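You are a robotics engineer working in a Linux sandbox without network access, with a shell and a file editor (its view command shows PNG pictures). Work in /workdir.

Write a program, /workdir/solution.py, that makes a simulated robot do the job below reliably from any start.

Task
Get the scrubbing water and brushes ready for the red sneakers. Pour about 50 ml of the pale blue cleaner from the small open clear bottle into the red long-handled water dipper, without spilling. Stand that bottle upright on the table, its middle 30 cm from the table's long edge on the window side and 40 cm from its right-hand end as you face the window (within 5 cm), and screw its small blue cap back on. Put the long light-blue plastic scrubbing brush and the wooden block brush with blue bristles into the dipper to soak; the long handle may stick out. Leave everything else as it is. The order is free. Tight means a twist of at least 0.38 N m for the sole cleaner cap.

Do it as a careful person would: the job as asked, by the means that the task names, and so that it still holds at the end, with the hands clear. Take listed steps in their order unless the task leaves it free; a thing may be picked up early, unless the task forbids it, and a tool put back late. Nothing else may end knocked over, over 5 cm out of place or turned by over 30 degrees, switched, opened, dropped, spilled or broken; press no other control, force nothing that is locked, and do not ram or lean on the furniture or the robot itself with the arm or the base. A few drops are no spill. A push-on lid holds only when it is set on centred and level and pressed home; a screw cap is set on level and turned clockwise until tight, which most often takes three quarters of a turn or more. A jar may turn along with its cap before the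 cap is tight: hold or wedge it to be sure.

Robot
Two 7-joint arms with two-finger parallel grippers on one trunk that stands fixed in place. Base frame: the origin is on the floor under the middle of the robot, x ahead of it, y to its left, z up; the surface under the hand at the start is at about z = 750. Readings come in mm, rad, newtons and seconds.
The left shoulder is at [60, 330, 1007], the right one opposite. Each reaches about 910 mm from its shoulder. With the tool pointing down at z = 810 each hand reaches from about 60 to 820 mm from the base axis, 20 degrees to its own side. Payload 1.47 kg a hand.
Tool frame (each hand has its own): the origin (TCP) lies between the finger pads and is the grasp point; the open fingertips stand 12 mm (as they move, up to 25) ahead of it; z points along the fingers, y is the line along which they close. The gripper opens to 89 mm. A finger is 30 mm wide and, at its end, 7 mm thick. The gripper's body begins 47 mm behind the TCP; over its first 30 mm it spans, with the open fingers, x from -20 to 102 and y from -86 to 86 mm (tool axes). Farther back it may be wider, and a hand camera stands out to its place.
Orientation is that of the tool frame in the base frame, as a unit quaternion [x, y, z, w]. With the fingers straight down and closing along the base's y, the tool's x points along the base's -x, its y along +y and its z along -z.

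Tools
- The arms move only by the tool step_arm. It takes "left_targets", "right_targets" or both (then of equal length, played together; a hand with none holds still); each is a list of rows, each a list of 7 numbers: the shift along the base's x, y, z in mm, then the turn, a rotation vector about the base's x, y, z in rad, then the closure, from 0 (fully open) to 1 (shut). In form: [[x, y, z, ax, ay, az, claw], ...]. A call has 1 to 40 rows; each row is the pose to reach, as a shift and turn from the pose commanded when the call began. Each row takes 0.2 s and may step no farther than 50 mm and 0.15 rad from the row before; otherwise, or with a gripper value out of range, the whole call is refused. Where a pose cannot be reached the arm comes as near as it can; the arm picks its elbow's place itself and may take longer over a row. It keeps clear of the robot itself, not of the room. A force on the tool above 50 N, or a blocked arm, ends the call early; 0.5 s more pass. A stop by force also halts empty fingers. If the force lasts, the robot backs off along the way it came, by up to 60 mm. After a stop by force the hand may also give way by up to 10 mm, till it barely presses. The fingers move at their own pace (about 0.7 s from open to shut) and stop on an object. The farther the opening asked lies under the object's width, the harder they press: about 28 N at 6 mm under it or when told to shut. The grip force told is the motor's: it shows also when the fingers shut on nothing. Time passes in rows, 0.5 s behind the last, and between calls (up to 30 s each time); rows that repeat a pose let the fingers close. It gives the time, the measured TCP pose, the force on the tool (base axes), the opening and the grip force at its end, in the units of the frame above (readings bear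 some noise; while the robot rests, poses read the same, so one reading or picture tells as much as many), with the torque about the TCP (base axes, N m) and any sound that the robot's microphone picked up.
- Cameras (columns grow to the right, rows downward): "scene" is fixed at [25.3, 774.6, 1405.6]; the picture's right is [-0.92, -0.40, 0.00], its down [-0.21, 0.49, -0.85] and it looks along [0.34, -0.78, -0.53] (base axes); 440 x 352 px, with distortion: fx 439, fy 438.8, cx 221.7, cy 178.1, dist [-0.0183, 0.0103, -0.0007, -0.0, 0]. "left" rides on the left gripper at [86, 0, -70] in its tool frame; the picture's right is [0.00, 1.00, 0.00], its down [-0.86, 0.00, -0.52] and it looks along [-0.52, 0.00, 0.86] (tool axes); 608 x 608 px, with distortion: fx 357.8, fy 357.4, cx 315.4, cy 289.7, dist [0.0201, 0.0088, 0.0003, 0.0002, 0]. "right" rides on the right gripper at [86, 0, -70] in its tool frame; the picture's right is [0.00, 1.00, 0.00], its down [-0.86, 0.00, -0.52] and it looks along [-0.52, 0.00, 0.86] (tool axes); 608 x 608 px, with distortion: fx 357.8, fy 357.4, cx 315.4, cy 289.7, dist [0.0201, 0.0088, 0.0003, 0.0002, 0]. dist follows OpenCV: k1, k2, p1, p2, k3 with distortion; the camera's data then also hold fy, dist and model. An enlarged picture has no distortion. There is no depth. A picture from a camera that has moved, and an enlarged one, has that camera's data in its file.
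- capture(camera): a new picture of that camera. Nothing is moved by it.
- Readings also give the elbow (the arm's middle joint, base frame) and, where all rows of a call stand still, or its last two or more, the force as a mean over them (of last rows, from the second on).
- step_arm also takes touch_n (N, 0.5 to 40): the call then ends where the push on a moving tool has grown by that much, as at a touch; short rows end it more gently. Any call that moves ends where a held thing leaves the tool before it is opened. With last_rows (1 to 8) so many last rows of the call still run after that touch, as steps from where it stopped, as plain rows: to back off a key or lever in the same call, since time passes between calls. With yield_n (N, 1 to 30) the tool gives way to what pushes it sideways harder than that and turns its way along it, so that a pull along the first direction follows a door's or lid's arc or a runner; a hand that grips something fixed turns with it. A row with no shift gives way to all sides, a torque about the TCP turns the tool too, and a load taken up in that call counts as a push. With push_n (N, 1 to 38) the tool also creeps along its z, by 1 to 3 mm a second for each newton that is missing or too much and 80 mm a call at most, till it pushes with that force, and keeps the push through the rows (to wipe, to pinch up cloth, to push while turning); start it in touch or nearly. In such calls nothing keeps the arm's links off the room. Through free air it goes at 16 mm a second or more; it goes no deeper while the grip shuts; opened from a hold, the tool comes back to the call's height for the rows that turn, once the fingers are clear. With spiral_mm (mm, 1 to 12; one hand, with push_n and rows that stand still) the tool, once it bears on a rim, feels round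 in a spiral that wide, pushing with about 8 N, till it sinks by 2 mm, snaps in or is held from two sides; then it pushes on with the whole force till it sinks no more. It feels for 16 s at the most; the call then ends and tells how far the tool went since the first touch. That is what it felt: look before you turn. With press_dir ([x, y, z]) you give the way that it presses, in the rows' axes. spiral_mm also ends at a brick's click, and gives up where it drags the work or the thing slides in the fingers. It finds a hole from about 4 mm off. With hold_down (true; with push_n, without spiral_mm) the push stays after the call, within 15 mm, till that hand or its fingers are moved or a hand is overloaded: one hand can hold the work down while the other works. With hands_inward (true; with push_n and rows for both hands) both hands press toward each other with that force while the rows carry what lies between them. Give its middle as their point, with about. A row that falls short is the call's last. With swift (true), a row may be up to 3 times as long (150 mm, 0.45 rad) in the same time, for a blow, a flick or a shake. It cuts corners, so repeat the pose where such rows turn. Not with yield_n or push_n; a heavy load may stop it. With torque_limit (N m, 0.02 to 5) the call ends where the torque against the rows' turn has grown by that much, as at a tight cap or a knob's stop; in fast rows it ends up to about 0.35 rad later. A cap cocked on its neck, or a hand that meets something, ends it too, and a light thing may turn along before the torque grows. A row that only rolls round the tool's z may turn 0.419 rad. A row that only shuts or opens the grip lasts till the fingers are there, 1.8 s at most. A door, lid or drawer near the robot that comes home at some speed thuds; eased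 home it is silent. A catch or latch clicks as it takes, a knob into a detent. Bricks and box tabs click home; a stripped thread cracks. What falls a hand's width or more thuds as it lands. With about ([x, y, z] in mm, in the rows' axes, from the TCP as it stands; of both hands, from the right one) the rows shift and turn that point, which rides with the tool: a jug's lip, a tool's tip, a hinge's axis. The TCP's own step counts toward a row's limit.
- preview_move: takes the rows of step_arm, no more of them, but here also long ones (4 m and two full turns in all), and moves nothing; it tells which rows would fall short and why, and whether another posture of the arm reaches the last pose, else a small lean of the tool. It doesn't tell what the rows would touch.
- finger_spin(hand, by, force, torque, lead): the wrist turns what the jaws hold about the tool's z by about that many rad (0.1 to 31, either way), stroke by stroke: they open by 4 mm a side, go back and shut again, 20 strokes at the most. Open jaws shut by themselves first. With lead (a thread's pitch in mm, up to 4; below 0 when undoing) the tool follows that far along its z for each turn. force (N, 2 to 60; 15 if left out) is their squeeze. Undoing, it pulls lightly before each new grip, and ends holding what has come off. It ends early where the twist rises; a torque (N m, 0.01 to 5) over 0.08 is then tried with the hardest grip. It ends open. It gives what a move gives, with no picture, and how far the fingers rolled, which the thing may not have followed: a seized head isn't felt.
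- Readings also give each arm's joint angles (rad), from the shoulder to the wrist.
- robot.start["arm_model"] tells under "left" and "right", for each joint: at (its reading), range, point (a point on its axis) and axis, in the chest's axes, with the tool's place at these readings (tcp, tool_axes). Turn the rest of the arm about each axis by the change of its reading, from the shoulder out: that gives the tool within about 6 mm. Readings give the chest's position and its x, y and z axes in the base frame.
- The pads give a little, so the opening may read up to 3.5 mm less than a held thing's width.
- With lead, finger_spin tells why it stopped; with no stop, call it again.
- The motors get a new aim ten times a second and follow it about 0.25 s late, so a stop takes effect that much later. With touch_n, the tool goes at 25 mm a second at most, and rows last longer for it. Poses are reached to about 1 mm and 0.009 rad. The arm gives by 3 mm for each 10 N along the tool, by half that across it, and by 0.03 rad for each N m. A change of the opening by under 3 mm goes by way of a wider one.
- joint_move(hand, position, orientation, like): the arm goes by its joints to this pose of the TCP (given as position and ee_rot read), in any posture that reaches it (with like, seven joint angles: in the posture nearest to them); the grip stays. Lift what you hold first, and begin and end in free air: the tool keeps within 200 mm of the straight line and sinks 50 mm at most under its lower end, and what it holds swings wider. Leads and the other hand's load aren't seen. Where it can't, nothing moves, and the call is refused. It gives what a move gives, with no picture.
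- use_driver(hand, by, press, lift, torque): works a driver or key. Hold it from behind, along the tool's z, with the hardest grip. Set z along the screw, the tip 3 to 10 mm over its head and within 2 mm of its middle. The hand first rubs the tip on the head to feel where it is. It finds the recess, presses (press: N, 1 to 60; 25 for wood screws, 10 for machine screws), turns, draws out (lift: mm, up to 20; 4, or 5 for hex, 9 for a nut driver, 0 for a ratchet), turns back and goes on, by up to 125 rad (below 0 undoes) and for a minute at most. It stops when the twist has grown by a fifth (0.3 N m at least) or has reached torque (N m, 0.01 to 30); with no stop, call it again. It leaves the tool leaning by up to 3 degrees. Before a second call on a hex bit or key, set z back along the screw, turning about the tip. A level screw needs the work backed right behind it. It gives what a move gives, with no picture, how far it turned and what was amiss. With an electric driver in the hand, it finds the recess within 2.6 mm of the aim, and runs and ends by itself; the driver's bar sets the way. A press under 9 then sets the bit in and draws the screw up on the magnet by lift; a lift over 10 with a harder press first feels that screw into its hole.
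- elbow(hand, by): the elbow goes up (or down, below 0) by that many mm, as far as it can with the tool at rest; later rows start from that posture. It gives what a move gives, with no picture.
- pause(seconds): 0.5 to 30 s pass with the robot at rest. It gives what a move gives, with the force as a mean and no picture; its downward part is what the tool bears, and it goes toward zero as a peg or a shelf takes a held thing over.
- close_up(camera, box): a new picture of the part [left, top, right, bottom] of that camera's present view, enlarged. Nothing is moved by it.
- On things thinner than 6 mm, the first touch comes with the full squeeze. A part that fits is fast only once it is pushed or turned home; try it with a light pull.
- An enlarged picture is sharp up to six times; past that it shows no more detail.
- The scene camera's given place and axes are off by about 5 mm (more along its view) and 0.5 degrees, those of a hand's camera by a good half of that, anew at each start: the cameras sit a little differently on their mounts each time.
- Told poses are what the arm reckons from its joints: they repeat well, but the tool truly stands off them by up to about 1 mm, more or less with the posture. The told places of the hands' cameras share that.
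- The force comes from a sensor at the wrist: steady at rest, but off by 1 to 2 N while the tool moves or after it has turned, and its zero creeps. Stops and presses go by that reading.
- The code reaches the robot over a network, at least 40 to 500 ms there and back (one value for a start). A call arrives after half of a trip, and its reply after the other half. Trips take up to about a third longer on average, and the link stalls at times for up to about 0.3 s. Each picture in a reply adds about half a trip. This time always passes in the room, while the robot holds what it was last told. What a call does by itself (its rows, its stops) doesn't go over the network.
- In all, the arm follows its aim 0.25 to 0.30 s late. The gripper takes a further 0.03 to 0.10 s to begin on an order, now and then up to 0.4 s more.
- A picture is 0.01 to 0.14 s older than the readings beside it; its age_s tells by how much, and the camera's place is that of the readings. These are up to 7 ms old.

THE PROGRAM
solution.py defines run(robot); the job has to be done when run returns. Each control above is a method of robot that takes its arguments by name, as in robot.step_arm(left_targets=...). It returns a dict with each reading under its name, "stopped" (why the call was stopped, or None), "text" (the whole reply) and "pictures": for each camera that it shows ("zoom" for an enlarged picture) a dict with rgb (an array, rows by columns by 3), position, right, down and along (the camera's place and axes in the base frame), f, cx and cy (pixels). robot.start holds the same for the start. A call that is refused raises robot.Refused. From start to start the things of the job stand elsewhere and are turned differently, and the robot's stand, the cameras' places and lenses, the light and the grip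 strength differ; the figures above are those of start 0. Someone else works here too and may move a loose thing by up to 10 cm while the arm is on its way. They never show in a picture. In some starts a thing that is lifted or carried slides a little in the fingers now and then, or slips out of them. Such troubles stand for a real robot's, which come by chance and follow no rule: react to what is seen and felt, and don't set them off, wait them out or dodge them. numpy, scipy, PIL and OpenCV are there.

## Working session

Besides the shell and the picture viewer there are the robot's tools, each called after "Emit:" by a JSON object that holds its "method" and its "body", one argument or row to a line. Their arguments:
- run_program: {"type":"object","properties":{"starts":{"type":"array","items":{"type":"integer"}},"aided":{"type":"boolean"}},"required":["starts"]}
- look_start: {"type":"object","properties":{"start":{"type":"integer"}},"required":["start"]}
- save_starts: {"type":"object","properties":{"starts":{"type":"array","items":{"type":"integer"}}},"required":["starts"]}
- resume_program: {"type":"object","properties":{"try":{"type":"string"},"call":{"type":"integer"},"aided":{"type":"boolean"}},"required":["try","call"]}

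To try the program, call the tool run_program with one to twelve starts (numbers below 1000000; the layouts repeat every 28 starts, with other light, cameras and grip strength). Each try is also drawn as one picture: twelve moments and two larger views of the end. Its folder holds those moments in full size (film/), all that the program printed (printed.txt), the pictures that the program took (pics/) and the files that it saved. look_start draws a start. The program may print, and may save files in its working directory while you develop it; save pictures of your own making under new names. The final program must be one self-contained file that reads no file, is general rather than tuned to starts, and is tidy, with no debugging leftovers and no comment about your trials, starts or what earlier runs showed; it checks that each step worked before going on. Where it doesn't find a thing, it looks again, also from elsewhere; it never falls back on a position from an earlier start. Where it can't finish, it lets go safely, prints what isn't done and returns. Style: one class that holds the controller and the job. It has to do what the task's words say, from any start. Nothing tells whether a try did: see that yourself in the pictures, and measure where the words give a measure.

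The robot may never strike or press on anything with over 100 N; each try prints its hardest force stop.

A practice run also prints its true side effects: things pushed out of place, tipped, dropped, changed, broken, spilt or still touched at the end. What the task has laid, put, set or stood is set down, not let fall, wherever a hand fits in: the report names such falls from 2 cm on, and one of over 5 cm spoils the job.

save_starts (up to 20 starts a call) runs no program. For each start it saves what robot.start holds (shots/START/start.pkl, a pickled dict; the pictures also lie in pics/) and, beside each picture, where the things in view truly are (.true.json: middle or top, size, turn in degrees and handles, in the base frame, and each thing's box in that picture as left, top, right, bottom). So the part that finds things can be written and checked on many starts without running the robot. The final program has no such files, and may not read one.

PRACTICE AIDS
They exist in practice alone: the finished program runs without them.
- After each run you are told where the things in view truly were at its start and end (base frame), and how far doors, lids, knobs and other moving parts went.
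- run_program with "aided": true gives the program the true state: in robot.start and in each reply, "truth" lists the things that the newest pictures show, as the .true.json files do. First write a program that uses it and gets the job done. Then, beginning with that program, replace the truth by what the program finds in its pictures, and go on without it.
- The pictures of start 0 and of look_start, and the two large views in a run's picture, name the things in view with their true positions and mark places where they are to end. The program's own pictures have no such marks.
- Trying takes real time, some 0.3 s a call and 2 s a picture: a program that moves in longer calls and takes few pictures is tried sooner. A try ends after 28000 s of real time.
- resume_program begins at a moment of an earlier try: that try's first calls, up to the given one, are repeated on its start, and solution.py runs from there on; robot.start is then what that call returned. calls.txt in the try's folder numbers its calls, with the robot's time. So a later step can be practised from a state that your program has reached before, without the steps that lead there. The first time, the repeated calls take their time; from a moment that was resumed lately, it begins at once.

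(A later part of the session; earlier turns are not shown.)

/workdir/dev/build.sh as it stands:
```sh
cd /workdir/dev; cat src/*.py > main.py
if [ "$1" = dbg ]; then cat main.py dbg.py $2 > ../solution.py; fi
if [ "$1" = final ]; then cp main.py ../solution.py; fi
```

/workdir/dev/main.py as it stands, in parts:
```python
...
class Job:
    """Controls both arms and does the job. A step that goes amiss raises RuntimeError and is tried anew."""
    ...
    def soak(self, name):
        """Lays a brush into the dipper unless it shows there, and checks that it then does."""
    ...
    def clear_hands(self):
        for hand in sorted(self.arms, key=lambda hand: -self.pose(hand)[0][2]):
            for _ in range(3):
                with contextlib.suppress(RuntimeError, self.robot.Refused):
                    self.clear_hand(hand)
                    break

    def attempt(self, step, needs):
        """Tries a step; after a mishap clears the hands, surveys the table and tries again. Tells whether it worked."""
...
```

```bash
cd /workdir/dev; r=$(ls -t ../runs | head -1); echo $r; grep "see_slide\|TRUE cap\|twist\|screw\|centre_on_bottle {" ../runs/$r/trace.txt | sed 's/, /,/g; s/\.0\b//g; s/q \[[^]]*\]//' | cut -c1-110 | tail -32
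```

```text
022_start30
      TRUE cap [665,-152,915] yaw 133 tilt 0 [908,923]
     see_slide ('cap',[-3.3,-0.4,-5.2,-0.5,1],0.93) (0.1s)
      TRUE cap [664,-152,866] yaw 133 tilt 0 [859,873]
     see_slide ('cap',[-3.8,-1.1,-5.8,0.2,1.2],0.86) (0.1s)
77 234.2 screw_cap/twist_cap/move r [664,-152.9,884.3] F [-1.5,-0.8,4.8] T [-0.13,0.14,0.02] w 29.7 27.9   
78 235.6 screw_cap/let_go/grip r [663.8,-153,884.3] F [-0.2,-0.4,0] T [0.05,-0.04,-0.01] w 41.9 0.1   
79 236.4 screw_cap/twist_cap/move r [663,-153.1,879] F [-0.3,0.1,0.5] T [-0.01,-0.05,-0.01] w 41.9 0.1   
80 239.4 screw_cap/twist_cap/move r [664.2,-153.8,881.3] F [-0.4,0.3,-0.2] T [-0.04,-0.07,-0.01] w 41.9 0   
81 240.4 twist_cap/take/grip r [664.3,-153.8,881.4] F [-0.1,-0.5,0] T [-0.03,-0.06,0] w 30 28   
82 245.3 screw_cap/twist_cap/move r [664.3,-154.4,880.4] F [-2.5,-1.7,4.2] T [-0.04,-0.01,0.02] w 30 27.6   
83 246.7 screw_cap/let_go/grip r [664,-154.8,880.4] F [-0.2,-0.1,0] T [0.01,-0.03,-0.01] w 41.9 0.1   
84 247.5 screw_cap/twist_cap/move r [663.9,-152.7,878.4] F [-0.2,0.1,-0.1] T [-0.01,-0.03,-0.01] w 41.9 0.1   
85 250.5 screw_cap/twist_cap/move r [664,-153.3,880] F [-0.5,-0.2,0.1] T [0.02,-0.08,-0.01] w 41.9 0   
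86 251.8 twist_cap/take/grip r [664,-153.4,880.1] F [0,-1,0.7] T [-0.03,-0.1,0] w 29.7 27.9   
87 256.7 screw_cap/twist_cap/move r [664.1,-154.3,879.4] F [-0.9,-3.1,3.9] T [-0.22,0.06,0.03] w 29.7 28.1   
88 258.1 screw_cap/let_go/grip r [663.9,-154.5,879.3] F [-0.5,0,-0.1] T [0,-0.08,0] w 42.9 0.1   
89 258.9 screw_cap/twist_cap/move r [663.4,-151.8,877.2] F [-0.2,0,0.2] T [-0.02,-0.04,-0.01] w 42.9 0   
90 261.9 screw_cap/twist_cap/move r [664,-153.7,879.9] F [-0.1,0.1,0.2] T [-0.03,-0.01,-0.01] w 42.9 0   
91 262.9 twist_cap/take/grip r [664.2,-153.6,879.9] F [-0.1,-0.2,2.3] T [-0.07,-0.03,0] w 29.7 27.5   
92 267.8 screw_cap/twist_cap/move r [663.9,-154.5,879.1] F [-0.8,-1.6,3] T [-0.08,-0.08,0.01] w 29.7 28.1   
93 268.8 screw_cap/let_go/grip r [664,-153.5,877.5] F [-0.3,0,0.1] T [0,-0.05,-0.01] w 41.9 0   
94 269.6 screw_cap/twist_cap/move r [664.1,-153.4,878.5] F [-0.3,0.1,0.4] T [-0.02,-0.04,-0.01] w 41.9 0   
95 272.6 screw_cap/twist_cap/move r [663.3,-152.9,879] F [-0.8,-0.1,0.3] T [0.02,-0.08,0] w 41.9 0   
96 273.6 twist_cap/take/grip r [663.8,-153.7,878.9] F [0,-0.7,0.2] T [-0.06,-0.08,-0.01] w 29.7 27.5   
97 276.5 screw_cap/twist_cap/move r [663.8,-153.8,878.6] F [0.1,-1,0.6] T [0,-0.06,0.06] w 29.7 28.5  STOP sto
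98 277.5 screw_cap/let_go/grip r [663.8,-153.8,878.5] F [-0.6,-0.1,0.1] T [0.01,-0.08,-0.01] w 41.6 0   
99 278.3 screw_cap/twist_cap/move r [663.8,-153.8,878.6] F [-0.3,-0.1,0.1] T [0.02,-0.05,-0.01] w 41.6 0   
100 279.9 screw_cap/twist_cap/move r [663.4,-152.6,877.4] F [-0.7,-0.4,0.6] T [0.05,-0.09,-0.01] w 41.6 0   
101 280.9 twist_cap/take/grip r [664.2,-153.3,877.3] F [-0.5,-0.9,0.3] T [0,-0.11,0] w 30 28.2   
102 282 screw_cap/twist_cap/move r [664.1,-153.4,877.3] F [0.1,0.2,1.3] T [-0.03,0.01,-0.39] w 30 28.1  STOP s
103 283 screw_cap/let_go/grip r [664,-153.1,877] F [-0.1,0.1,0.3] T [-0.01,-0.01,-0.01] w 41.9 0.1   
      TRUE cap [664,-153,862] yaw 139 tilt 0 [855,869]
```

```bash
cd /workdir/dev; cat > x4.py <<'E'
def _run(robot):
    J=Job(robot); J.clear_hands()
    for n in ('block brush','long brush'): J.attempt(lambda:J.soak(n),['dipper',n])
E
sh build.sh dbg x4.py; grep -B1 "Mishap: the block brush slipped" ../runs/020_start26/trace.txt | cut -c1-60
```

```text
223 313.0 lay_block_brush/_take2/grip l [245.0, 141.8, 827.4
  PRINT Mishap: the block brush slipped out of the left hand
--
250 346.5 lay_block_brush/_take2/grip l [256.2, 136.5, 928.1
  PRINT Mishap: the block brush slipped out of the left hand
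```

Emit:
{"method": "resume_program", "body": {
  "try": "020_start26",
  "call": 250,
  "aided": true
}}

```text
start 26: the program ran to its end; ended at 628 s after 149 calls; force stops 0; side effects: none; picture: runs/023_start26/film.png
truly, at the start (base frame, mm): sole cleaner bottle middle [671.0, -139.0, 808.0], turned -96.0 degrees; red water dipper middle [318.0, -41.0, 812.0], turned -125.0 degrees; right table top top [556.0, -380.0, 750.0], turned -90.0 degrees; blue scrubbing brush middle [339.0, 197.0, 765.0], turned -111.0 degrees; blue-bristled block brush middle [245.0, 120.0, 771.0], turned -90.0 degrees; soap pump middle [449.0, 102.0, 912.0], slid to -0.0 (shut 0.0, open 10.0); pump top middle [448.0, 106.0, 823.0], turned -90.0 degrees; white spray cap middle [539.0, 68.0, 867.0], turned -102.0 degrees; white cleaner spray button middle [542.0, 111.0, 856.0], slid to -0.0 (shut 0.0, open 4.0); clear spray cap middle [542.0, 111.0, 848.0], turned -90.0 degrees; soap pump bottle middle [448.0, 106.0, 813.0], turned -90.0 degrees; waterproofing spray can middle [539.0, 68.0, 805.0], turned -102.0 degrees; white cleaner spray middle [542.0, 111.0, 798.0], turned -90.0 degrees
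truly, at the end (base frame, mm): sole cleaner bottle middle [600.0, -214.0, 808.0], turned -103.0 degrees; red water dipper middle [324.0, -41.0, 812.0], turned -125.0 degrees; right table top top [556.0, -380.0, 750.0], turned -90.0 degrees; blue scrubbing brush middle [331.0, 36.0, 867.0], turned 129.0 degrees; blue-bristled block brush middle [375.0, 36.0, 817.0], turned 146.0 degrees; soap pump middle [449.0, 102.0, 912.0], slid to -0.0 (shut 0.0, open 10.0); pump top middle [448.0, 106.0, 823.0], turned -90.0 degrees; small spray bottle trigger middle [789.0, -521.0, 930.0], turned to -0.0 degrees (shut 0.0, open 20.0); glass jar middle [615.0, -415.0, 836.0], turned -90.0 degrees; white spray cap middle [539.0, 68.0, 867.0], turned -102.0 degrees; sole cleaner cap middle [600.0, -214.0, 862.0], turned 135.0 degrees; soap pump bottle middle [448.0, 106.0, 813.0], turned -90.0 degrees; white cleaner spray button middle [542.0, 111.0, 856.0], slid to -0.0 (shut 0.0, open 4.0); clear spray cap middle [542.0, 111.0, 848.0], turned -90.0 degrees; waterproofing spray can middle [539.0, 68.0, 805.0], turned -102.0 degrees; small spray bottle middle [800.0, -550.0, 862.0], turned -70.0 degrees
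truly, parts that move: soap pump slides from 0 (shut) to 10 (open) mm: -0 at the start, -0 to -0 on the way, -0 at the end; white cleaner spray button slides from 0 (shut) to 4 (open) mm: -0 at the start, -0 to -0 on the way, -0 at the end; small spray bottle trigger turns from 0 (shut) to 20 (open) degrees: -0 at the start, -0 to -0 on the way, -0 at the end
Mishap: the left hand met something on its way.
Mishap: the left hand met something on its way.
Mishap: the left hand met something on its way.
Mishap: the left hand met something on its way.
The block brush is in the dipper.
The long brush is in the dipper.
```

```bash
cd /workdir/dev; r=$(ls -t ../runs | head -1); echo $r; grep -v "go_to\| pic \|choose \[0.0\]\|routes (\[0.0, 0.0, 0.0\]\|preview\|survey\|see_soak" ../runs/$r/trace.txt | sed 's/, /,/g; s/\.0\b//g; s/q \[[^]]*\]//; s/ T \[[^]]*\]//' | cut -c1-110 | sed -n '6,36p'
```

```text
023_start26
2 348.5 clear_hand/rise/move l [256.5,136.7,1059.3] F [0.1,0,0.1] w 88.8 0   
3 349.4 clear_hands/clear_hand/grip l [256.1,136.7,1060.3] F [0.1,-0.2,-0.1] w 88.8 0.1   
      TRUE cap [600,-214,862] yaw 135 tilt 0 [855,869]
     rate_routes ([0,0.1,0.3],[0.6,-0.3,-0.1,2,-0.1,0.9,0.2]) (0.0s)
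     still_there ('dipper',True,{'at': [361.4,16.7,750],'foot': [361.4,16.7,750],'share': 0.94}) (0.1s)
     rate_routes ([28.9,37.6,41.4,44],[0.7,-0.3,0.6,2.1,-0.5,1.7,2.2]) (0.2s)
17 369.9 lay_block_brush/approach/choose l [244.3,76.7,1059.6] F [0.5,-0.1,0.6] w 88.8 0.2   
     choose [0,45,-35] (0.3s)
19 375.4 approach/move/move l [244.5,76.2,940.3] F [0.1,0,0.3] w 55.4 0.1   
     still_there ('block brush',True,{'at': [268,111.9,750],'azimuth': 54.8,'share': 0.98}) (0.0s)
21 379.4 approach/move/move l [242.4,77,859.9] F [-0.1,-0.3,-0.2] w 55.4 0.1   
     still_there ('block brush',True,{'at': [268,112.4,750],'azimuth': 55,'share': 0.98}) (0.0s)
23 381.6 reach_down/move/move l [242.8,76.1,839.2] F [0,0.4,0.2] w 55.4 0  STOP stopped in row 2 (left hand): 
  PRINT Mishap: the left hand met something on its way.
24 382.4 clear_hands/clear_hand/grip r [559.9,-440.5,1150.1] F [-0.5,-0.6,0] w 88.4 0.1   
25 391.8 rise/move/move l [242.8,76.5,1060.4] F [0,-0.2,0.1] w 55.4 0.1   
26 393 clear_hands/clear_hand/grip l [242.8,76.5,1060.3] F [-0.1,-0.2,0.1] w 88.8 0   
      TRUE dipper [320,-41,812] yaw -125 tilt 0 [750,874]
     rate_routes ([0,0.1,0.3],[0.6,-0.3,-0.1,2,-0.1,0.9,0.2]) (0.0s)
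     still_there ('dipper',True,{'at': [363.4,17,750],'foot': [363.4,17,750],'share': 0.94}) (0.1s)
     rate_routes ([31.4,32.7,40.7,45.5],[0.7,-0.4,0.4,2.2,-0.3,1.6,2.1]) (0.2s)
40 413.9 lay_block_brush/approach/choose l [247.6,79,1059.8] F [-0.3,0,-0.1] w 88.8 0.1   
     choose [0,60,-35] (0.3s)
42 420.1 approach/move/move l [248.4,76.5,940.5] F [0,0.1,0.4] w 55.4 0   
     still_there ('block brush',True,{'at': [267.5,111.8,750],'azimuth': 55.2,'share': 0.99}) (0.0s)
44 424.1 approach/move/move l [243.5,79.1,859.3] F [0.1,-0.1,-0.1] w 55.4 0   
     still_there ('block brush',True,{'at': [267.5,111.7,750],'azimuth': 54.8,'share': 0.99}) (0.0s)
46 426.1 reach_down/move/move l [244.1,77.9,839.1] F [-0.8,0.1,0.7] w 55.4 0.1  STOP stopped in row 2 (left ha
  PRINT Mishap: the left hand met something on its way.
47 426.9 clear_hands/clear_hand/grip r [560.3,-439.4,1150.3] F [-0.4,-0.6,-0.1] w 88.4 0.2   
48 436.3 rise/move/move l [243.9,78.2,1060.1] F [0,0,-0.1] w 55.4 0   
```

```bash
cd /workdir/dev; cat build.sh; wc -l src/*; cat src/a_head.py src/b_arm.py
```

```text
cd /workdir/dev; cat src/*.py > main.py
if [ "$1" = dbg ]; then cat main.py dbg.py $2 > ../solution.py; fi
if [ "$1" = final ]; then cp main.py ../solution.py; fi
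  158 src/a_head.py
   78 src/b_arm.py
  386 src/c_vision.py
  731 src/d_job.py
 1353 total
"""Gets the scrubbing water and the brushes ready for the red sneakers.

The robot surveys the table with its hand cameras, pours the cleaner into the dipper, stands the
bottle at its place, screws the cap on while the other hand holds the bottle, and lays both brushes
into the dipper. Lengths are in mm and angles in degrees unless a name says otherwise.
"""
import contextlib
import itertools

import cv2
import numpy as np
from scipy import ndimage, optimize
from scipy.spatial.transform import Rotation

UP = np.array([0.0, 0.0, 1.0])
TABLE = 750.0               # height of the table top
HIGH = 310.0                # the hands travel this far above the table
CARRY = 190.0               # and the foot of a carried thing this far
FULL_OPENING, BOTTLE_OPENING = 88.7, 72.0

# The job's measures.
DOSE_ML = 50.0
FROM_WINDOW_EDGE, FROM_RIGHT_END = 300.0, 400.0
TIGHT_NM = 0.38

# Round things as (radius, height) from the foot up, and every thing's length, width and height.
BOTTLE = [(22, 0), (22, 90), (12, 103), (12, 116)]
CAP = [(15, 0), (15, 14)]
BOWL = [(64, 0), (68, 5), (78, 110), (84, 113), (84, 117)]
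SIZE = {"bottle": (44, 44, 116), "cap": (30, 30, 14), "dipper": (168, 168, 117),
        "long brush": (235, 40, 30), "block brush": (112, 34, 43)}
BOTTLE_WALL = 1.0
WATER = 65.0                # depth of the water in the dipper
LIP_HEAD = 3.5              # the liquid stands this far above the lip when the flow dies down
CAP_SEAT = 109.0            # height of the cap's lower edge where it meets the bottle's thread
LEAST_SLIDE = {"bottle": (1.0, 1.5), "cap": (2.2, 6.0)}     # the least shift and swing in the fingers that show

# The things' colours: ranges of hue and of saturation, and the least brightness.
COLOUR = {"bottle": ((198, 230), (0.12, 0.8), 60), "cap": ((195, 220), (0.45, 1), 60),
          "dipper": ((-12, 10), (0.75, 1), 60), "long brush": ((198, 235), (0.12, 0.7), 70),
          "block brush": ((12, 40), (0.3, 0.9), 35)}

# Places (x, y) and tool azimuths from which the table is surveyed; each hand rests at its last one.
LOOKOUTS = {"right": [((560, -130), 0), ((560, -440), 0)], "left": [((520, 100), 0), ((350, 210), -35)]}
SPARE_LOOKOUTS = {"right": [((330, -200), 20), ((680, -250), 0)], "left": [((300, 20), -45), ((450, 340), 0)]}

# Cells of the space over the table.
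CELL = 10.0
GRID = np.stack(np.meshgrid(np.arange(100, 1100, CELL), np.arange(-800, 700, CELL), TABLE + np.arange(5, 200, CELL),
                            indexing="ij"), -1)


# ---------------------------------------------------------------- geometry

def heading(azimuth):
    """The level unit vector that points along an azimuth."""
    return np.array([np.cos(np.radians(azimuth)), np.sin(np.radians(azimuth)), 0.0])


def azimuth_of(vector):
    return float(np.degrees(np.arctan2(vector[1], vector[0])))


def on_table(xy):
    return np.array([xy[0], xy[1], TABLE])


def apart(a, b):
    """The level distance between two points."""
    return float(np.hypot(a[0] - b[0], a[1] - b[1]))


def turned(axis, angle):
    return Rotation.from_rotvec(np.asarray(axis) * np.radians(angle)).as_matrix()


def frame(azimuth, pitch, camera_below=False):
    """Tool axes with the fingers along an azimuth, pitched down, and closing level."""
    z = heading(azimuth) * np.cos(np.radians(pitch)) - UP * np.sin(np.radians(pitch))
    y = heading(azimuth + (90 if camera_below else -90))
    return np.column_stack([np.cross(y, z), y, z])


def turned_surface(profile):
    """Points all over the side of a round thing, about its foot."""
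    radii, heights = np.array(profile, float).T
    height, angle = np.meshgrid(np.linspace(0, heights[-1], int(heights[-1]) + 1), np.radians(np.arange(0, 360, 3)))
    radius = np.interp(height, heights, radii)
    return np.stack([radius * np.cos(angle), radius * np.sin(angle), height], -1).reshape(-1, 3)


def between(start, end, shares):
    """Positions and axes at those shares of the straight way between two poses."""
    turn = Rotation.from_matrix(end[1] @ start[1].T).as_rotvec()
    shares = np.asarray(shares)[:, None]
    return start[0] + shares * (end[0] - start[0]), Rotation.from_rotvec(shares * turn).as_matrix() @ start[1]


def angle_between(axes, other):
    return float(np.degrees(Rotation.from_matrix(other @ axes.T).magnitude()))


def raised(pose, by):
    return pose[0] + UP * by, pose[1]


def at_height(pose, height):
    return on_table(pose[0]) + UP * height, pose[1]


def backed_off(pose, by):
    return pose[0] - pose[1][:, 2] * by, pose[1]


def footprint(name, thing, margin):
    """The cells of the grid over a thing, widened by a margin."""
    length, width, _ = SIZE[name]
    offset, along = (GRID[:, :, :1] - thing["at"])[..., :2], heading(thing.get("azimuth", 0))[:2]
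    nearest = np.clip(offset @ along, (width - length) / 2, (length - width) / 2)[..., None] * along
    return np.linalg.norm(offset - nearest, axis=-1) <= width / 2 + margin


def bottle_volume(level):
    """The millilitres in the upright bottle at a level below its shoulder."""
    return np.pi * (BOTTLE[0][0] - BOTTLE_WALL) ** 2 * (level - BOTTLE_WALL) / 1000


def tilt_to_keep(volume):
    """The tilt at which the bottle keeps that many millilitres."""
    radii, heights = np.array(BOTTLE, float).T
    x, z = np.meshgrid(np.arange(-radii[0], radii[0], 0.25), np.arange(BOTTLE_WALL, heights[-1], 0.25))
    cells = 2 * np.sqrt(np.maximum((np.interp(z, heights, radii) - BOTTLE_WALL) ** 2 - x * x, 0)) / 16000
    tilts = np.radians(np.arange(110, 30, -1))
    kept = [cells[(z - heights[-1]) * np.cos(tilt) - (x - radii[-1] + BOTTLE_WALL) * np.sin(tilt) < LIP_HEAD].sum()
            for tilt in tilts]
    return float(np.degrees(np.interp(volume, kept, tilts)))


# ---------------------------------------------------------------- the arms

def fingertip_lead(opening):
    """How far the fingertips stand ahead of the TCP."""
    return float(np.interp(opening, [0, 30, 60, 89], [25, 24, 19.5, 12]))


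def hand_spheres(opening):
    """The gripper, its camera and the wrist as rows of x, y, z and radius in the tool frame."""
    tip, knuckle = fingertip_lead(opening), np.interp(opening, [0, 89], [48, 86])
    spheres = [(0, y, -67, 25) for y in (-28, 0, 28)]
    spheres += [(0, 0, -170, 40), (0, 0, -210, 42), (0, 0, -250, 44), (-46, 0, -90, 18), (-46, 0, -105, 18)]
    spheres += [(91, 0, -80, 20), (60, 0, -103, 10)]
    for side in (-1, 1):
        spheres += [(x, side * (opening / 2 + 4), tip - back, 5.5) for x in (-10, 0, 10) for back in (5, 18, 31)]
        spheres += [(x, side * (opening / 2 + 11), tip - 45, 9) for x in (-7, 7)]
        spheres += [(0, side * (opening / 2 + knuckle + 4) / 2, tip - 56, 10), (0, side * (knuckle - 8), tip - 68, 9)]
        spheres += [(0, side * 19, -97, 32), (0, side * 10, -130, 37)]
    return np.array(spheres, float)


def read_arm(start, hand):
    """An arm's model in the base frame."""
    model, origin, chest = start["arm_model"][hand], np.array(start["chest position"]), np.array(start["chest axes"])
    axis = np.array(model["axis"]) @ chest
    low, high = np.array(model["range"]).T
    return {"axis": axis / np.linalg.norm(axis, axis=1, keepdims=True), "at": np.array(model["at"]),
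            "links": np.vstack([model["point"], model["tcp"]]) @ chest + origin,
            "tool": (np.array(model["tool_axes"]) @ chest).T, "low": low, "high": high}


def arm_pose(arm, postures):
    """The TCP, the tool's axes, and the joints' places and axes for rows of joint angles."""
    turn = np.tile(np.eye(3), (len(postures), 1, 1))
    place = np.tile(arm["links"][0], (len(postures), 1))
    places, axes = [], []
    for joint, axis in enumerate(arm["axis"]):
        places.append(place)
        axes.append(turn @ axis)
        angle, cross = (postures[:, joint] - arm["at"][joint])[:, None, None], np.cross(np.eye(3), axis)
        turn = turn @ (np.eye(3) + np.sin(angle) * cross + (1 - np.cos(angle)) * (cross @ cross))
        place = place + turn @ (arm["links"][joint + 1] - arm["links"][joint])
    return place, turn @ arm["tool"], np.stack(places, 1), np.stack(axes, 1)


def arm_reach(arm, positions, tools, postures, rounds):
    """Moves rows of joint angles toward tool poses, favouring a high elbow; also gives what is missed."""
    for left in range(rounds, -1, -1):
        tcp, tool, places, axes = arm_pose(arm, postures)
        miss = np.hstack([(positions - tcp) / 300, Rotation.from_matrix(tools @ tool.transpose(0, 2, 1)).as_rotvec()])
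        if left:
            effect = np.concatenate([np.cross(axes, tcp[:, None] - places) / 300, axes], 2)
            jacobian = effect.transpose(0, 2, 1)
            inverse = effect @ np.linalg.inv(jacobian @ effect + 1e-3 * np.eye(6))
            elbow = np.cross(axes, places[:, 3:4] - places)[..., 2:] / 600 * (np.arange(7) < 3)[:, None] * (left > 3)
            step = (inverse @ (miss[..., None] - jacobian @ elbow) + elbow)[..., 0]
            step *= 0.4 / np.maximum(abs(step).max(1, keepdims=True), 0.4)
            postures = np.clip(postures + step, arm["low"], arm["high"])
    return postures, np.linalg.norm(miss, axis=1)


def seed_postures(arm, position):
    """Postures that face a position, one for each way of holding the wrist."""
    wrists = [(0, 1.2, 0), (2.2, 0.7, -2.2), (-2.2, 0.7, 2.2), (2.2, 0.7, 0.8), (-2.2, 0.7, -0.8)]
    postures = np.array([(0, 0.3, 0, 1.8, *wrist) for wrist in wrists])
    facing = azimuth_of(arm_pose(arm, postures)[0][0] - arm["links"][0])
    postures[:, 0] = np.radians((azimuth_of(position - arm["links"][0]) - facing + 180) % 360 - 180)
    return postures


def rate_routes(arm, routes, seeds, opening, room):
    """The cost of each route and the posture to begin it in, out of that route's seed postures.

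    A route is a list of poses. It costs for joint travel and for coming near to the joints' ends or to things.
    """
    count, shares = len(seeds[0]), np.linspace(0.25, 1, 4)
    legs = [[between(a, b, shares) for a, b in zip(route, route[1:])] for route in routes]
    positions = np.repeat([np.vstack([route[0][0], *(leg[0] for leg in way)]) for route, way in zip(routes, legs)], count, 0)
    tools = np.repeat([np.vstack([[route[0][1]], *(leg[1] for leg in way)]) for route, way in zip(routes, legs)], count, 0)
    first = postures = arm_reach(arm, positions[:, 0], tools[:, 0], np.vstack(seeds), 30)[0]
    spheres = hand_spheres(opening)
    radii = np.append(spheres[:, 3], [48] * 3)
    cost, margins, gaps = 2 * first[:, 2] ** 2 + 3 * (first[:, 5] < 0), np.inf, np.inf
    for position, tool in zip(positions.transpose(1, 0, 2), tools.transpose(1, 0, 2, 3)):
        before = postures
        postures, miss = arm_reach(arm, position, tool, postures, 5)
        cost += 0.3 * ((postures - before) ** 2).sum(1) + 1000 * (miss > 0.01)
        margins = np.minimum(margins, np.minimum(postures - arm["low"], arm["high"] - postures))
        places = arm_pose(arm, postures)[2]
        forearm = [places[:, 5:6] + share * (places[:, 4:5] - places[:, 5:6]) for share in (0, 0.5, 1)]
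        middles = np.hstack([position[:, None] + spheres[:, :3] @ tool.transpose(0, 2, 1), *forearm])
        cells = np.moveaxis((middles - GRID[0, 0, 0]) / CELL, -1, 0)
        gaps = np.minimum(gaps, ndimage.map_coordinates(room, cells, order=1, mode="nearest") - radii)
    cost += (np.maximum(0.45 - margins, 0) ** 2).sum(1) / 0.15 ** 2
    cost += (np.maximum(30 - gaps, 0) ** 2).sum(1) / 30 ** 2 + (np.clip(8 - gaps, 0, 20) ** 2).sum(1) / 5 ** 2
    best = cost.reshape(-1, count).argmin(1) + count * np.arange(len(routes))
    return cost[best], first[best]
```

```bash
cd /workdir/dev; cat src/c_vision.py
```

```text
# ---------------------------------------------------------------- pictures

def true_colours(rgb):
    """Takes out the colour cast, going by the grey table and fingers, and mends overexposed whites and blues."""
    dim = rgb[(rgb.min(2) > 25) & (rgb.max(2) < 170)][::5]
    cast = np.ones(3, np.float32)
    for evenness in (0.55, 0.8, 0.85):
        grey = dim[(dim / cast).min(1) > evenness * (dim / cast).max(1)]
        if len(grey) > 200:
            cast = np.median(grey / grey.mean(1, keepdims=True), axis=0)
    balanced = rgb / cast
    balanced = np.where(rgb > 250, balanced.max(2, keepdims=True), balanced)
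    red, green, blue = np.moveaxis(balanced, 2, 0)
    return np.dstack([red, green, np.where(rgb[..., 2] > 240, np.maximum(blue, green + 0.7 * (green - red)), blue)])


def prepare(raw):
    """Adds to a picture its camera matrices and its true colours."""
    picture = {**raw, "expected": {}}
    picture["position"] = np.array(raw["position"], float)
    picture["axes"] = np.array([raw["right"], raw["down"], raw["along"]], float)
    picture["matrix"] = np.array([[raw["f"], 0, raw["cx"]], [0, raw.get("fy", raw["f"]), raw["cy"]], [0, 0, 1]], float)
    picture["dist"] = np.array(raw.get("dist", np.zeros(5)), float)
    picture["colour"] = true_colours(cv2.GaussianBlur(np.asarray(raw["rgb"], np.float32), (0, 0), 0.8) + 1)
    picture["hsv"] = cv2.split(cv2.cvtColor(picture["colour"], cv2.COLOR_RGB2HSV))
    return picture


def project(picture, points):
    """The pixels at which base-frame points show."""
    local = (points - picture["position"]) @ picture["axes"].T
    x, y = np.moveaxis(local[..., :2] / np.maximum(local[..., 2:], 1.0), -1, 0)
    k1, k2, p1, p2, k3 = picture["dist"]
    r2 = np.minimum(x * x + y * y, 2.5)
    radial = 1 + r2 * (k1 + r2 * (k2 + r2 * k3))
    bent = np.stack([x * radial + 2 * p1 * x * y + p2 * (r2 + 2 * x * x),
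                     y * radial + 2 * p2 * x * y + p1 * (r2 + 2 * y * y)], -1)
    return bent * np.diag(picture["matrix"])[:2] + picture["matrix"][:2, 2]


def on_plane(picture, pixels, height):
    """Where the pixels' rays meet the level plane at that height above the table."""
    flat = cv2.undistortPoints(np.asarray(pixels, float).reshape(-1, 1, 2), picture["matrix"], picture["dist"])[:, 0]
    rays = np.column_stack([flat, np.ones(len(flat))]) @ picture["axes"]
    reach = (TABLE + height - picture["position"][2]) / np.minimum(rays[:, 2], -1e-3)
    return picture["position"] + rays * reach[:, None]


def sample(image, pixels):
    """The image's values at the pixels; NaN outside it."""
    return ndimage.map_coordinates(image, [pixels[..., 1], pixels[..., 0]], output=float, order=1, cval=np.nan)


def pixels_per_mm(picture, point):
    return picture["f"] / max((point - picture["position"]) @ picture["axes"][2], 30.0)


def coloured(picture, hue, saturation, darkest):
    """The mask of pixels within a range of hue and one of saturation."""
    h, s, v = picture["hsv"]
    return ((h - hue[0]) % 360 <= hue[1] - hue[0]) & (s >= saturation[0]) & (s <= saturation[1]) & (v >= darkest)


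def white(picture):
    """The mask of colourless pixels that are far brighter than the table."""
    _, saturation, value = picture["hsv"]
    return (saturation < 0.2) & (value > min(2.2 * np.median(value[saturation < 0.2]), 240))


def paleness(picture):
    return np.log(picture["colour"][..., 2] + 15)


def blueness(picture):
    return np.log((picture["colour"][..., 2] + 15) / (picture["colour"][..., 0] + 15))


def blue_excess(picture):
    return np.maximum(picture["colour"][..., 2] - picture["colour"][..., 0], 0) / 100


def red_excess(picture):
    return np.maximum(picture["colour"][..., 0] - picture["colour"][..., 1], 0) / 150


def patches(picture, mask, height, closing):
    """The outlines of the mask's patches, the largest first, as points on a level plane."""
    kernel = cv2.getStructuringElement(cv2.MORPH_ELLIPSE, (closing, closing))
    mask = cv2.morphologyEx(mask.astype(np.uint8), cv2.MORPH_OPEN, np.ones((2, 2), np.uint8))
    mask = cv2.morphologyEx(mask, cv2.MORPH_CLOSE, kernel)
    contours = sorted(cv2.findContours(mask, cv2.RETR_EXTERNAL, cv2.CHAIN_APPROX_NONE)[0], key=cv2.contourArea)
    return [on_plane(picture, c[:, 0], height) for c in contours[::-1] if cv2.contourArea(c) > 60]


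def bounding_box(points):
    """The middle, length, width and azimuth of the smallest rectangle round level points."""
    middle, (a, b), angle = cv2.minAreaRect(points[:, :2].astype(np.float32))
    return on_table(middle), max(a, b), min(a, b), angle if a >= b else angle + 90


def outline(picture, points):
    """Which of a body's points make its outline in the picture, and the outward directions there."""
    pixels = project(picture, points)
    offset = pixels - pixels.mean(0)
    spread, axes = np.linalg.eigh(np.cov(offset.T))
    even = offset @ axes / np.sqrt(spread) @ axes.T
    sector = ((np.arctan2(even[:, 1], even[:, 0]) / (2 * np.pi) + 0.5) * 72).astype(int) % 72
    order = np.lexsort((np.hypot(*even.T), sector))
    chosen = order[np.append(np.diff(sector[order]) > 0, True)]
    tangent = np.roll(pixels[chosen], -1, 0) - np.roll(pixels[chosen], 1, 0)
    return chosen, tangent[:, ::-1] * [1, -1] / (np.linalg.norm(tangent, axis=1, keepdims=True) + 1e-9)


def edge_steps(picture, image, points, outward, gap):
    """By how much the image falls across an outline, squashed to between -1 and 1."""
    pixels = project(picture, points)
    step = sample(image, pixels - outward * gap) - sample(image, pixels + outward * gap)
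    return np.tanh(np.nan_to_num(step) / 0.4)


def fit_outline(picture, image, surface, place, guess):
    """Adjusts the values with which place(values, surface) puts a body's outline on the image's edges.

    Gives the values and the share of the outline along which an edge shows.
    """
    values = np.array(guess, float)
    for gap, stride in ((4.0, 3.0), (1.5, 1.0)):
        chosen, outward = outline(picture, place(values, surface))
        values = optimize.minimize(
            lambda trial: -edge_steps(picture, image, place(trial, surface[chosen]), outward, gap).mean(),
            values, method="Nelder-Mead",
            options={"initial_simplex": np.vstack([values, values + stride * np.eye(len(values))]),
                     "xatol": 0.03, "fatol": 1e-4}).x
    steps = edge_steps(picture, image, place(values, surface[chosen]), outward, 2.0)
    return values, float((steps > 0.25).mean())


def fit_standing(picture, image, profile, guess, span, slack=0.0):
    """Finds a round thing that stands within span of the guess, and how well its outline shows.

    The camera's height is uncertain, so the foot may show up to slack above or below the table.
    """
    def foot(values):
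        return on_table(values) + UP * slack * np.tanh(values[2] / 7)

    surface = turned_surface(profile)
    steps = np.linspace(-span, span, 21)
    feet = on_table(guess) + np.array([(x, y, 0) for x in steps for y in steps])
    chosen, outward = outline(picture, surface + on_table(guess))
    gap = max(2.0, span / 10 * pixels_per_mm(picture, on_table(guess)))
    best = feet[edge_steps(picture, image, feet[:, None] + surface[chosen], outward, gap).mean(1).argmax()]
    values, share = fit_outline(picture, image, surface, lambda trial, points: points + foot(trial), best * [1, 1, 0])
    return {"at": on_table(values), "foot": foot(values), "share": share}


def best_of(finds, least):
    return max((find for find in finds if find["share"] >= least), key=lambda find: find["share"], default=None)


def share_inside(picture, mask, points):
    """The share of the points that show inside the mask."""
    return float(np.mean(sample(mask.astype(np.float32), project(picture, points)) > 0.5))


def ring(middle, radius):
    return middle + radius * np.array([heading(azimuth) for azimuth in range(0, 360, 5)])


def see_cap(picture):
    """Finds the cap, and tells whether its dark hollow is up."""
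    mask = coloured(picture, *COLOUR["cap"])
    finds = []
    for patch in patches(picture, mask, 10, 3):
        middle, length, width, _ = bounding_box(patch)
        if width > 20 and length < 55:
            find = fit_standing(picture, blue_excess(picture), CAP, middle, 10)
            inner, rim = (ring(find["at"] + UP * CAP[-1][1], radius) for radius in (10, 13.5))
            if share_inside(picture, blueness(picture) > 0.25, inner) > 0.7:
                shade = sample(paleness(picture), project(picture, rim)) - sample(paleness(picture), project(picture, inner))
                finds.append({**find, "hollow": np.nanmedian(shade) > 0.15})
    return best_of(finds, 0.75)


def see_bottle(picture):
    """Finds the bottle by its outline, where the cleaner's colour shows or where the bottle is expected."""
    mask = coloured(picture, *COLOUR["bottle"])
    finds = []
    for patch in patches(picture, mask, 40, 5)[:8]:
        middle, length, width, _ = bounding_box(patch)
        if 12 < width < 70 and 25 < length < 260:
            find = fit_standing(picture, paleness(picture), BOTTLE, middle, 35, slack=7)
            if share_inside(picture, mask, ring(find["at"] + UP * 25, 12)) > 0.25:
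                finds.append(find)
    if "bottle" in picture["expected"]:
        finds.append(fit_standing(picture, paleness(picture), BOTTLE, picture["expected"]["bottle"], 15, slack=7))
    return best_of(finds, 0.68)


def see_dipper(picture):
    """Finds the dipper's bowl at either end of a red patch, or where it is expected."""
    mask = coloured(picture, *COLOUR["dipper"])
    guesses = [picture["expected"]["dipper"]] if "dipper" in picture["expected"] else []
    for patch in patches(picture, mask, BOWL[-1][1], 7)[:3]:
        middle, length, width, azimuth = bounding_box(patch)
        if width > 40 and 120 < length < 450:
            guesses += [middle + heading(azimuth) * end * max(length / 2 - BOWL[-1][0], 0) for end in (-1, 1)]
    finds = [fit_standing(picture, red_excess(picture), BOWL, guess, 60) for guess in guesses]
    return best_of((find for find in finds if share_inside(picture, mask, ring(find["at"] + UP * 110, 76)) > 0.5), 0.45)


def see_long_brush(picture):
    """The long brush's middle, and the azimuth from its handle to its head with the white bristles."""
    blue = coloured(picture, *COLOUR["long brush"])
    closing = int(7 * picture["f"] / (picture["position"][2] - TABLE)) | 1
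    finds = []
    for patch in patches(picture, blue, 14, closing) + patches(picture, blue | white(picture), 14, closing):
        middle, length, width, azimuth = bounding_box(patch)
        if 205 < length < 275 and 22 < width < 75:
            along, across = (patch - middle) @ heading(azimuth), (patch - middle) @ heading(azimuth + 90)
            if np.ptp(across[along > 65]) < np.ptp(across[along < -65]):
                along = -along
            parts = [abs(along - station) < 15 for station in (-70, 10, 85)]
            misfit = abs(np.array([length, *(np.ptp(across[part]) for part in parts)]) - [238, 20, 16, 46]).sum()
            tail, neck, _ = (patch[part].mean(0) for part in parts)
            misfit += 25 * share_inside(picture, blueness(picture) < 0.03, np.linspace(tail, neck, 30))
            azimuth = azimuth_of(neck - tail)
            along = (patch - neck) @ heading(azimuth)
            finds.append({"at": on_table(neck + heading(azimuth) * (along.min() + along.max()) / 2),
                          "azimuth": azimuth, "share": 1 - misfit / 100})
    return best_of(finds, 0.55)


def see_tufts(picture, middle, azimuth):
    """How far to the left of a block's middle its evenly spaced blue tufts show; None if they do not."""
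    along, across = np.arange(-44.0, 45), np.arange(-36.0, 37, 2)
    points = middle + UP * 28 + across[:, None, None] * heading(azimuth + 90) + along[:, None] * heading(azimuth)
    rows = np.nan_to_num(sample(blueness(picture), project(picture, points))) * np.hanning(len(along))
    ripple = abs(np.fft.rfft(rows)[:, 7:10]).max(1) * 4 / len(along)
    return np.average(across, weights=ripple > ripple.max() / 2) if np.percentile(ripple, 80) > 0.028 else None


def see_block_brush(picture):
    """The middle and azimuth of the wooden block with the blue tufts, which may lie on its side."""
    closing = int(9 * picture["f"] / (picture["position"][2] - TABLE)) | 1
    finds = []
    for patch in patches(picture, coloured(picture, *COLOUR["block brush"]), 14, closing):
        middle, length, width, azimuth = bounding_box(patch)
        if 92 < length < 135 and 12 < width < 52:
            tufts = see_tufts(picture, middle, azimuth)
            if tufts and abs(tufts) > 15:
                middle = middle + heading(azimuth + 90) * 12 * np.sign(tufts)
            if tufts is not None or apart(middle, picture["expected"].get("block brush", UP)) < 15:
                finds.append({"at": middle, "azimuth": azimuth, "share": 1 - (abs(length - 112) + abs(width - 35)) / 60})
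    return best_of(finds, 0.3)


SEE = {"bottle": see_bottle, "cap": see_cap, "dipper": see_dipper,
       "long brush": see_long_brush, "block brush": see_block_brush}


def shows_capped(picture, foot):
    return share_inside(picture, coloured(picture, *COLOUR["cap"]), ring(foot + UP * (CAP_SEAT + 11), 12)) > 0.6


def see_soaking(picture, name, dipper):
    """Where a brush shows in the dipper, seen from above; or None. The long one crosses the rim just once."""
    radius, height = BOWL[-1]
    mask = coloured(picture, *COLOUR[name]) | (white(picture) & (name == "long brush"))
    for rim, water in zip(patches(picture, mask, height, 5), patches(picture, mask, WATER + 10, 5)):
        distance = np.linalg.norm((rim - dipper)[:, :2], axis=1)
        inside, crossing = water[distance < radius], rim[abs(distance - radius + 6) < 3]
        if len(inside) > 20 and (name != "long brush" or len(crossing) > 2 and bounding_box(crossing)[1] < 45):
            middle, length, width, azimuth = bounding_box(inside)
            if length > 35 and width > 8 and apart(middle, dipper) < 70:
                return {"at": middle, "azimuth": azimuth}
    return None


def see_level(picture, foot):
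    """The height of the liquid in the standing bottle, from the bright disc of its surface."""
    heights = np.arange(8.0, BOTTLE[1][1], 0.25)
    discs = np.array([ring(foot + UP * height, BOTTLE[0][0] - BOTTLE_WALL) for height in heights])
    pixels = project(picture, discs)
    tangent = np.roll(pixels, 1, 1) - np.roll(pixels, -1, 1)
    outward = tangent[..., ::-1] * [1, -1] / np.linalg.norm(tangent, axis=-1, keepdims=True)
    steps = edge_steps(picture, 3 * paleness(picture) + blue_excess(picture), discs, outward, 2.0)
    liquid = (blueness(picture) > 0.08) | (picture["hsv"][2] > 245)
    score = np.where(sample(liquid.astype(float), pixels - 3 * outward) > 0.5, steps, 0).mean(1)
    return float(heights[score.argmax()]) if score.max() > 0.2 else None


def slid(pose, height, slide):
    """A thing's foot and axes after a slide: a shift along its own axes and swings about its x and y."""
    foot, axes = pose
    swung = axes @ Rotation.from_rotvec(np.radians([slide[3], slide[4], 0])).as_matrix()
    return foot + axes @ (slide[:3] + UP * height / 2) - swung[:, 2] * height / 2, swung


def see_slide(picture, name, pose, guess):
    """How far the held bottle or cap shows off a pose, and how well its outline shows."""
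    def place(slide, points):
        foot, axes = slid(pose, SIZE[name][2], slide)
        return foot + points @ axes.T

    if name == "bottle":
        surface, reach, image = turned_surface(BOTTLE), 60, paleness(picture)
    else:
        surface, reach, image = turned_surface(CAP), 12, np.maximum(picture["colour"] @ [-1.3, 0, 1], 0)
        image /= 2 * np.percentile(sample(image, project(picture, place(guess, surface))), 70) + 10
    near = fit_outline(picture, image, surface, place, guess)
    fits = [near]
    if near[1] < 0.85:
        trials = []
        for z in range(-reach, 13, 4):
            chosen, outward = outline(picture, place(guess + [0, 0, z, 0, 0], surface))
            for x, swing in itertools.product(range(-12, 13, 3), range(-16, 17, 4)):
                trial = guess + [x, 0, z, 0, swing]
                trials.append((-edge_steps(picture, image, place(trial, surface[chosen]), outward, 7).mean(), trial))
        trials.sort(key=lambda trial: trial[0])
        fits += [fit_outline(picture, image, surface, place, trial) for _, trial in trials[:3]]
    return max(fits, key=lambda fit: fit[1] + 0.1 * (fit is near))


def bare_table(picture):
    """An image that is 1 on the plain grey table top, NaN on the hand's own parts and 0 elsewhere."""
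    _, saturation, value = picture["hsv"]
    own = np.zeros(value.shape, np.uint8)
    own[int(0.88 * len(own)):] = 1
    for sphere in picture["hand"]:
        if (sphere[:3] - picture["position"]) @ picture["axes"][2] > 30:
            radius = (sphere[3] + 6) * pixels_per_mm(picture, sphere[:3])
            cv2.circle(own, project(picture, sphere[:3]).astype(int), int(radius), 1, -1)
    shade = np.log(cv2.GaussianBlur(value, (0, 0), 1.0) + 10)
    smooth = cv2.morphologyEx(shade, cv2.MORPH_GRADIENT, np.ones((5, 5), np.uint8)) < 0.15
    plain = smooth & (cv2.blur(saturation, (5, 5)) < 0.25) & (own == 0)
    plain &= value > 0.55 * np.median(value[plain])
    plain = cv2.morphologyEx(plain.astype(np.uint8), cv2.MORPH_OPEN, np.ones((15, 15), np.uint8))
    _, labels, stats, _ = cv2.connectedComponentsWithStats(plain, connectivity=4)
    bare = np.zeros(value.shape, np.float32)
    typical = np.median(value[plain > 0])
    for label in 1 + np.flatnonzero(stats[1:, cv2.CC_STAT_AREA] > 4000):
        region = labels == label
        if region.sum() > 20000 or (np.median(value[region]) < 1.2 * typical and np.median(saturation[region]) < 0.13):
            bare[region] = 1
    return np.where(own > 0, np.nan, cv2.dilate(bare, np.ones((5, 5), np.uint8)))


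def see_table_corner(pictures):
    """The table's far right corner and the azimuth across the table; None unless both edges show."""
    top = np.stack(np.meshgrid(np.arange(200.0, 1300, 4), np.arange(-1000.0, 500, 4), [TABLE], indexing="ij"), -1)[:, :, 0]
    views = np.array([sample(picture["bare"], project(picture, top)) for picture in pictures])
    bare = (views > 0.5).any(0)
    beyond = (views < 0.5).any(0) & ~bare

    def edge(azimuth, axis, step):
        """How many border points lie on the best line across the azimuth, and how far out it is."""
        out = top[bare & np.roll(beyond, -step, axis)] @ heading(azimuth)
        near = abs(out[:, None] - out) < 5
        best = near[near.sum(1).argmax()] if len(out) else []
        return np.sum(best), (out[best].mean() if len(out) else 0.0), azimuth

    count, far, azimuth = max(edge(azimuth, 0, 1) for azimuth in np.arange(-20, 20.1, 0.5))
    end_count, end, _ = edge(azimuth - 90, 1, -1)
    if min(count, end_count) < 40:
        return None
    return on_table(heading(azimuth) * far + heading(azimuth - 90) * end), azimuth


def carve_clutter(pictures):
    """The cells of the grid where something may be, since the table does not show through them.

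    Clear things can pass for table, so two pictures that show something colourless outvote one that does not.
    """
    pixels = [project(picture, GRID) for picture in pictures]
    views = np.array([sample(picture["bare"], where) for picture, where in zip(pictures, pixels)])
    grey = np.array([sample(coloured(picture, (0, 360), (0, 0.25), 55).astype(float), where) > 0.5
                     for picture, where in zip(pictures, pixels)])
    closed = ~(views > 0.5).any(0)
    clear = (((views < 0.5) & grey).sum(0) >= 2) & ((views > 0.5).sum(0) < 2)
    standing = np.cumprod(closed | clear, axis=2).astype(bool)
    jutting = ndimage.binary_opening(closed & ((views < 0.5).sum(0) >= 3), np.ones((2, 2, 2)))
    borders = cv2.findContours((~closed[:, :, 0]).astype(np.uint8), cv2.RETR_EXTERNAL, cv2.CHAIN_APPROX_SIMPLE)[0]
    table = np.zeros(GRID.shape[:2], np.uint8)
    cv2.fillConvexPoly(table, cv2.convexHull(max(borders, key=cv2.contourArea)), 1)
    return (standing | jutting) & ndimage.binary_erosion(table, iterations=3)[..., None]
```

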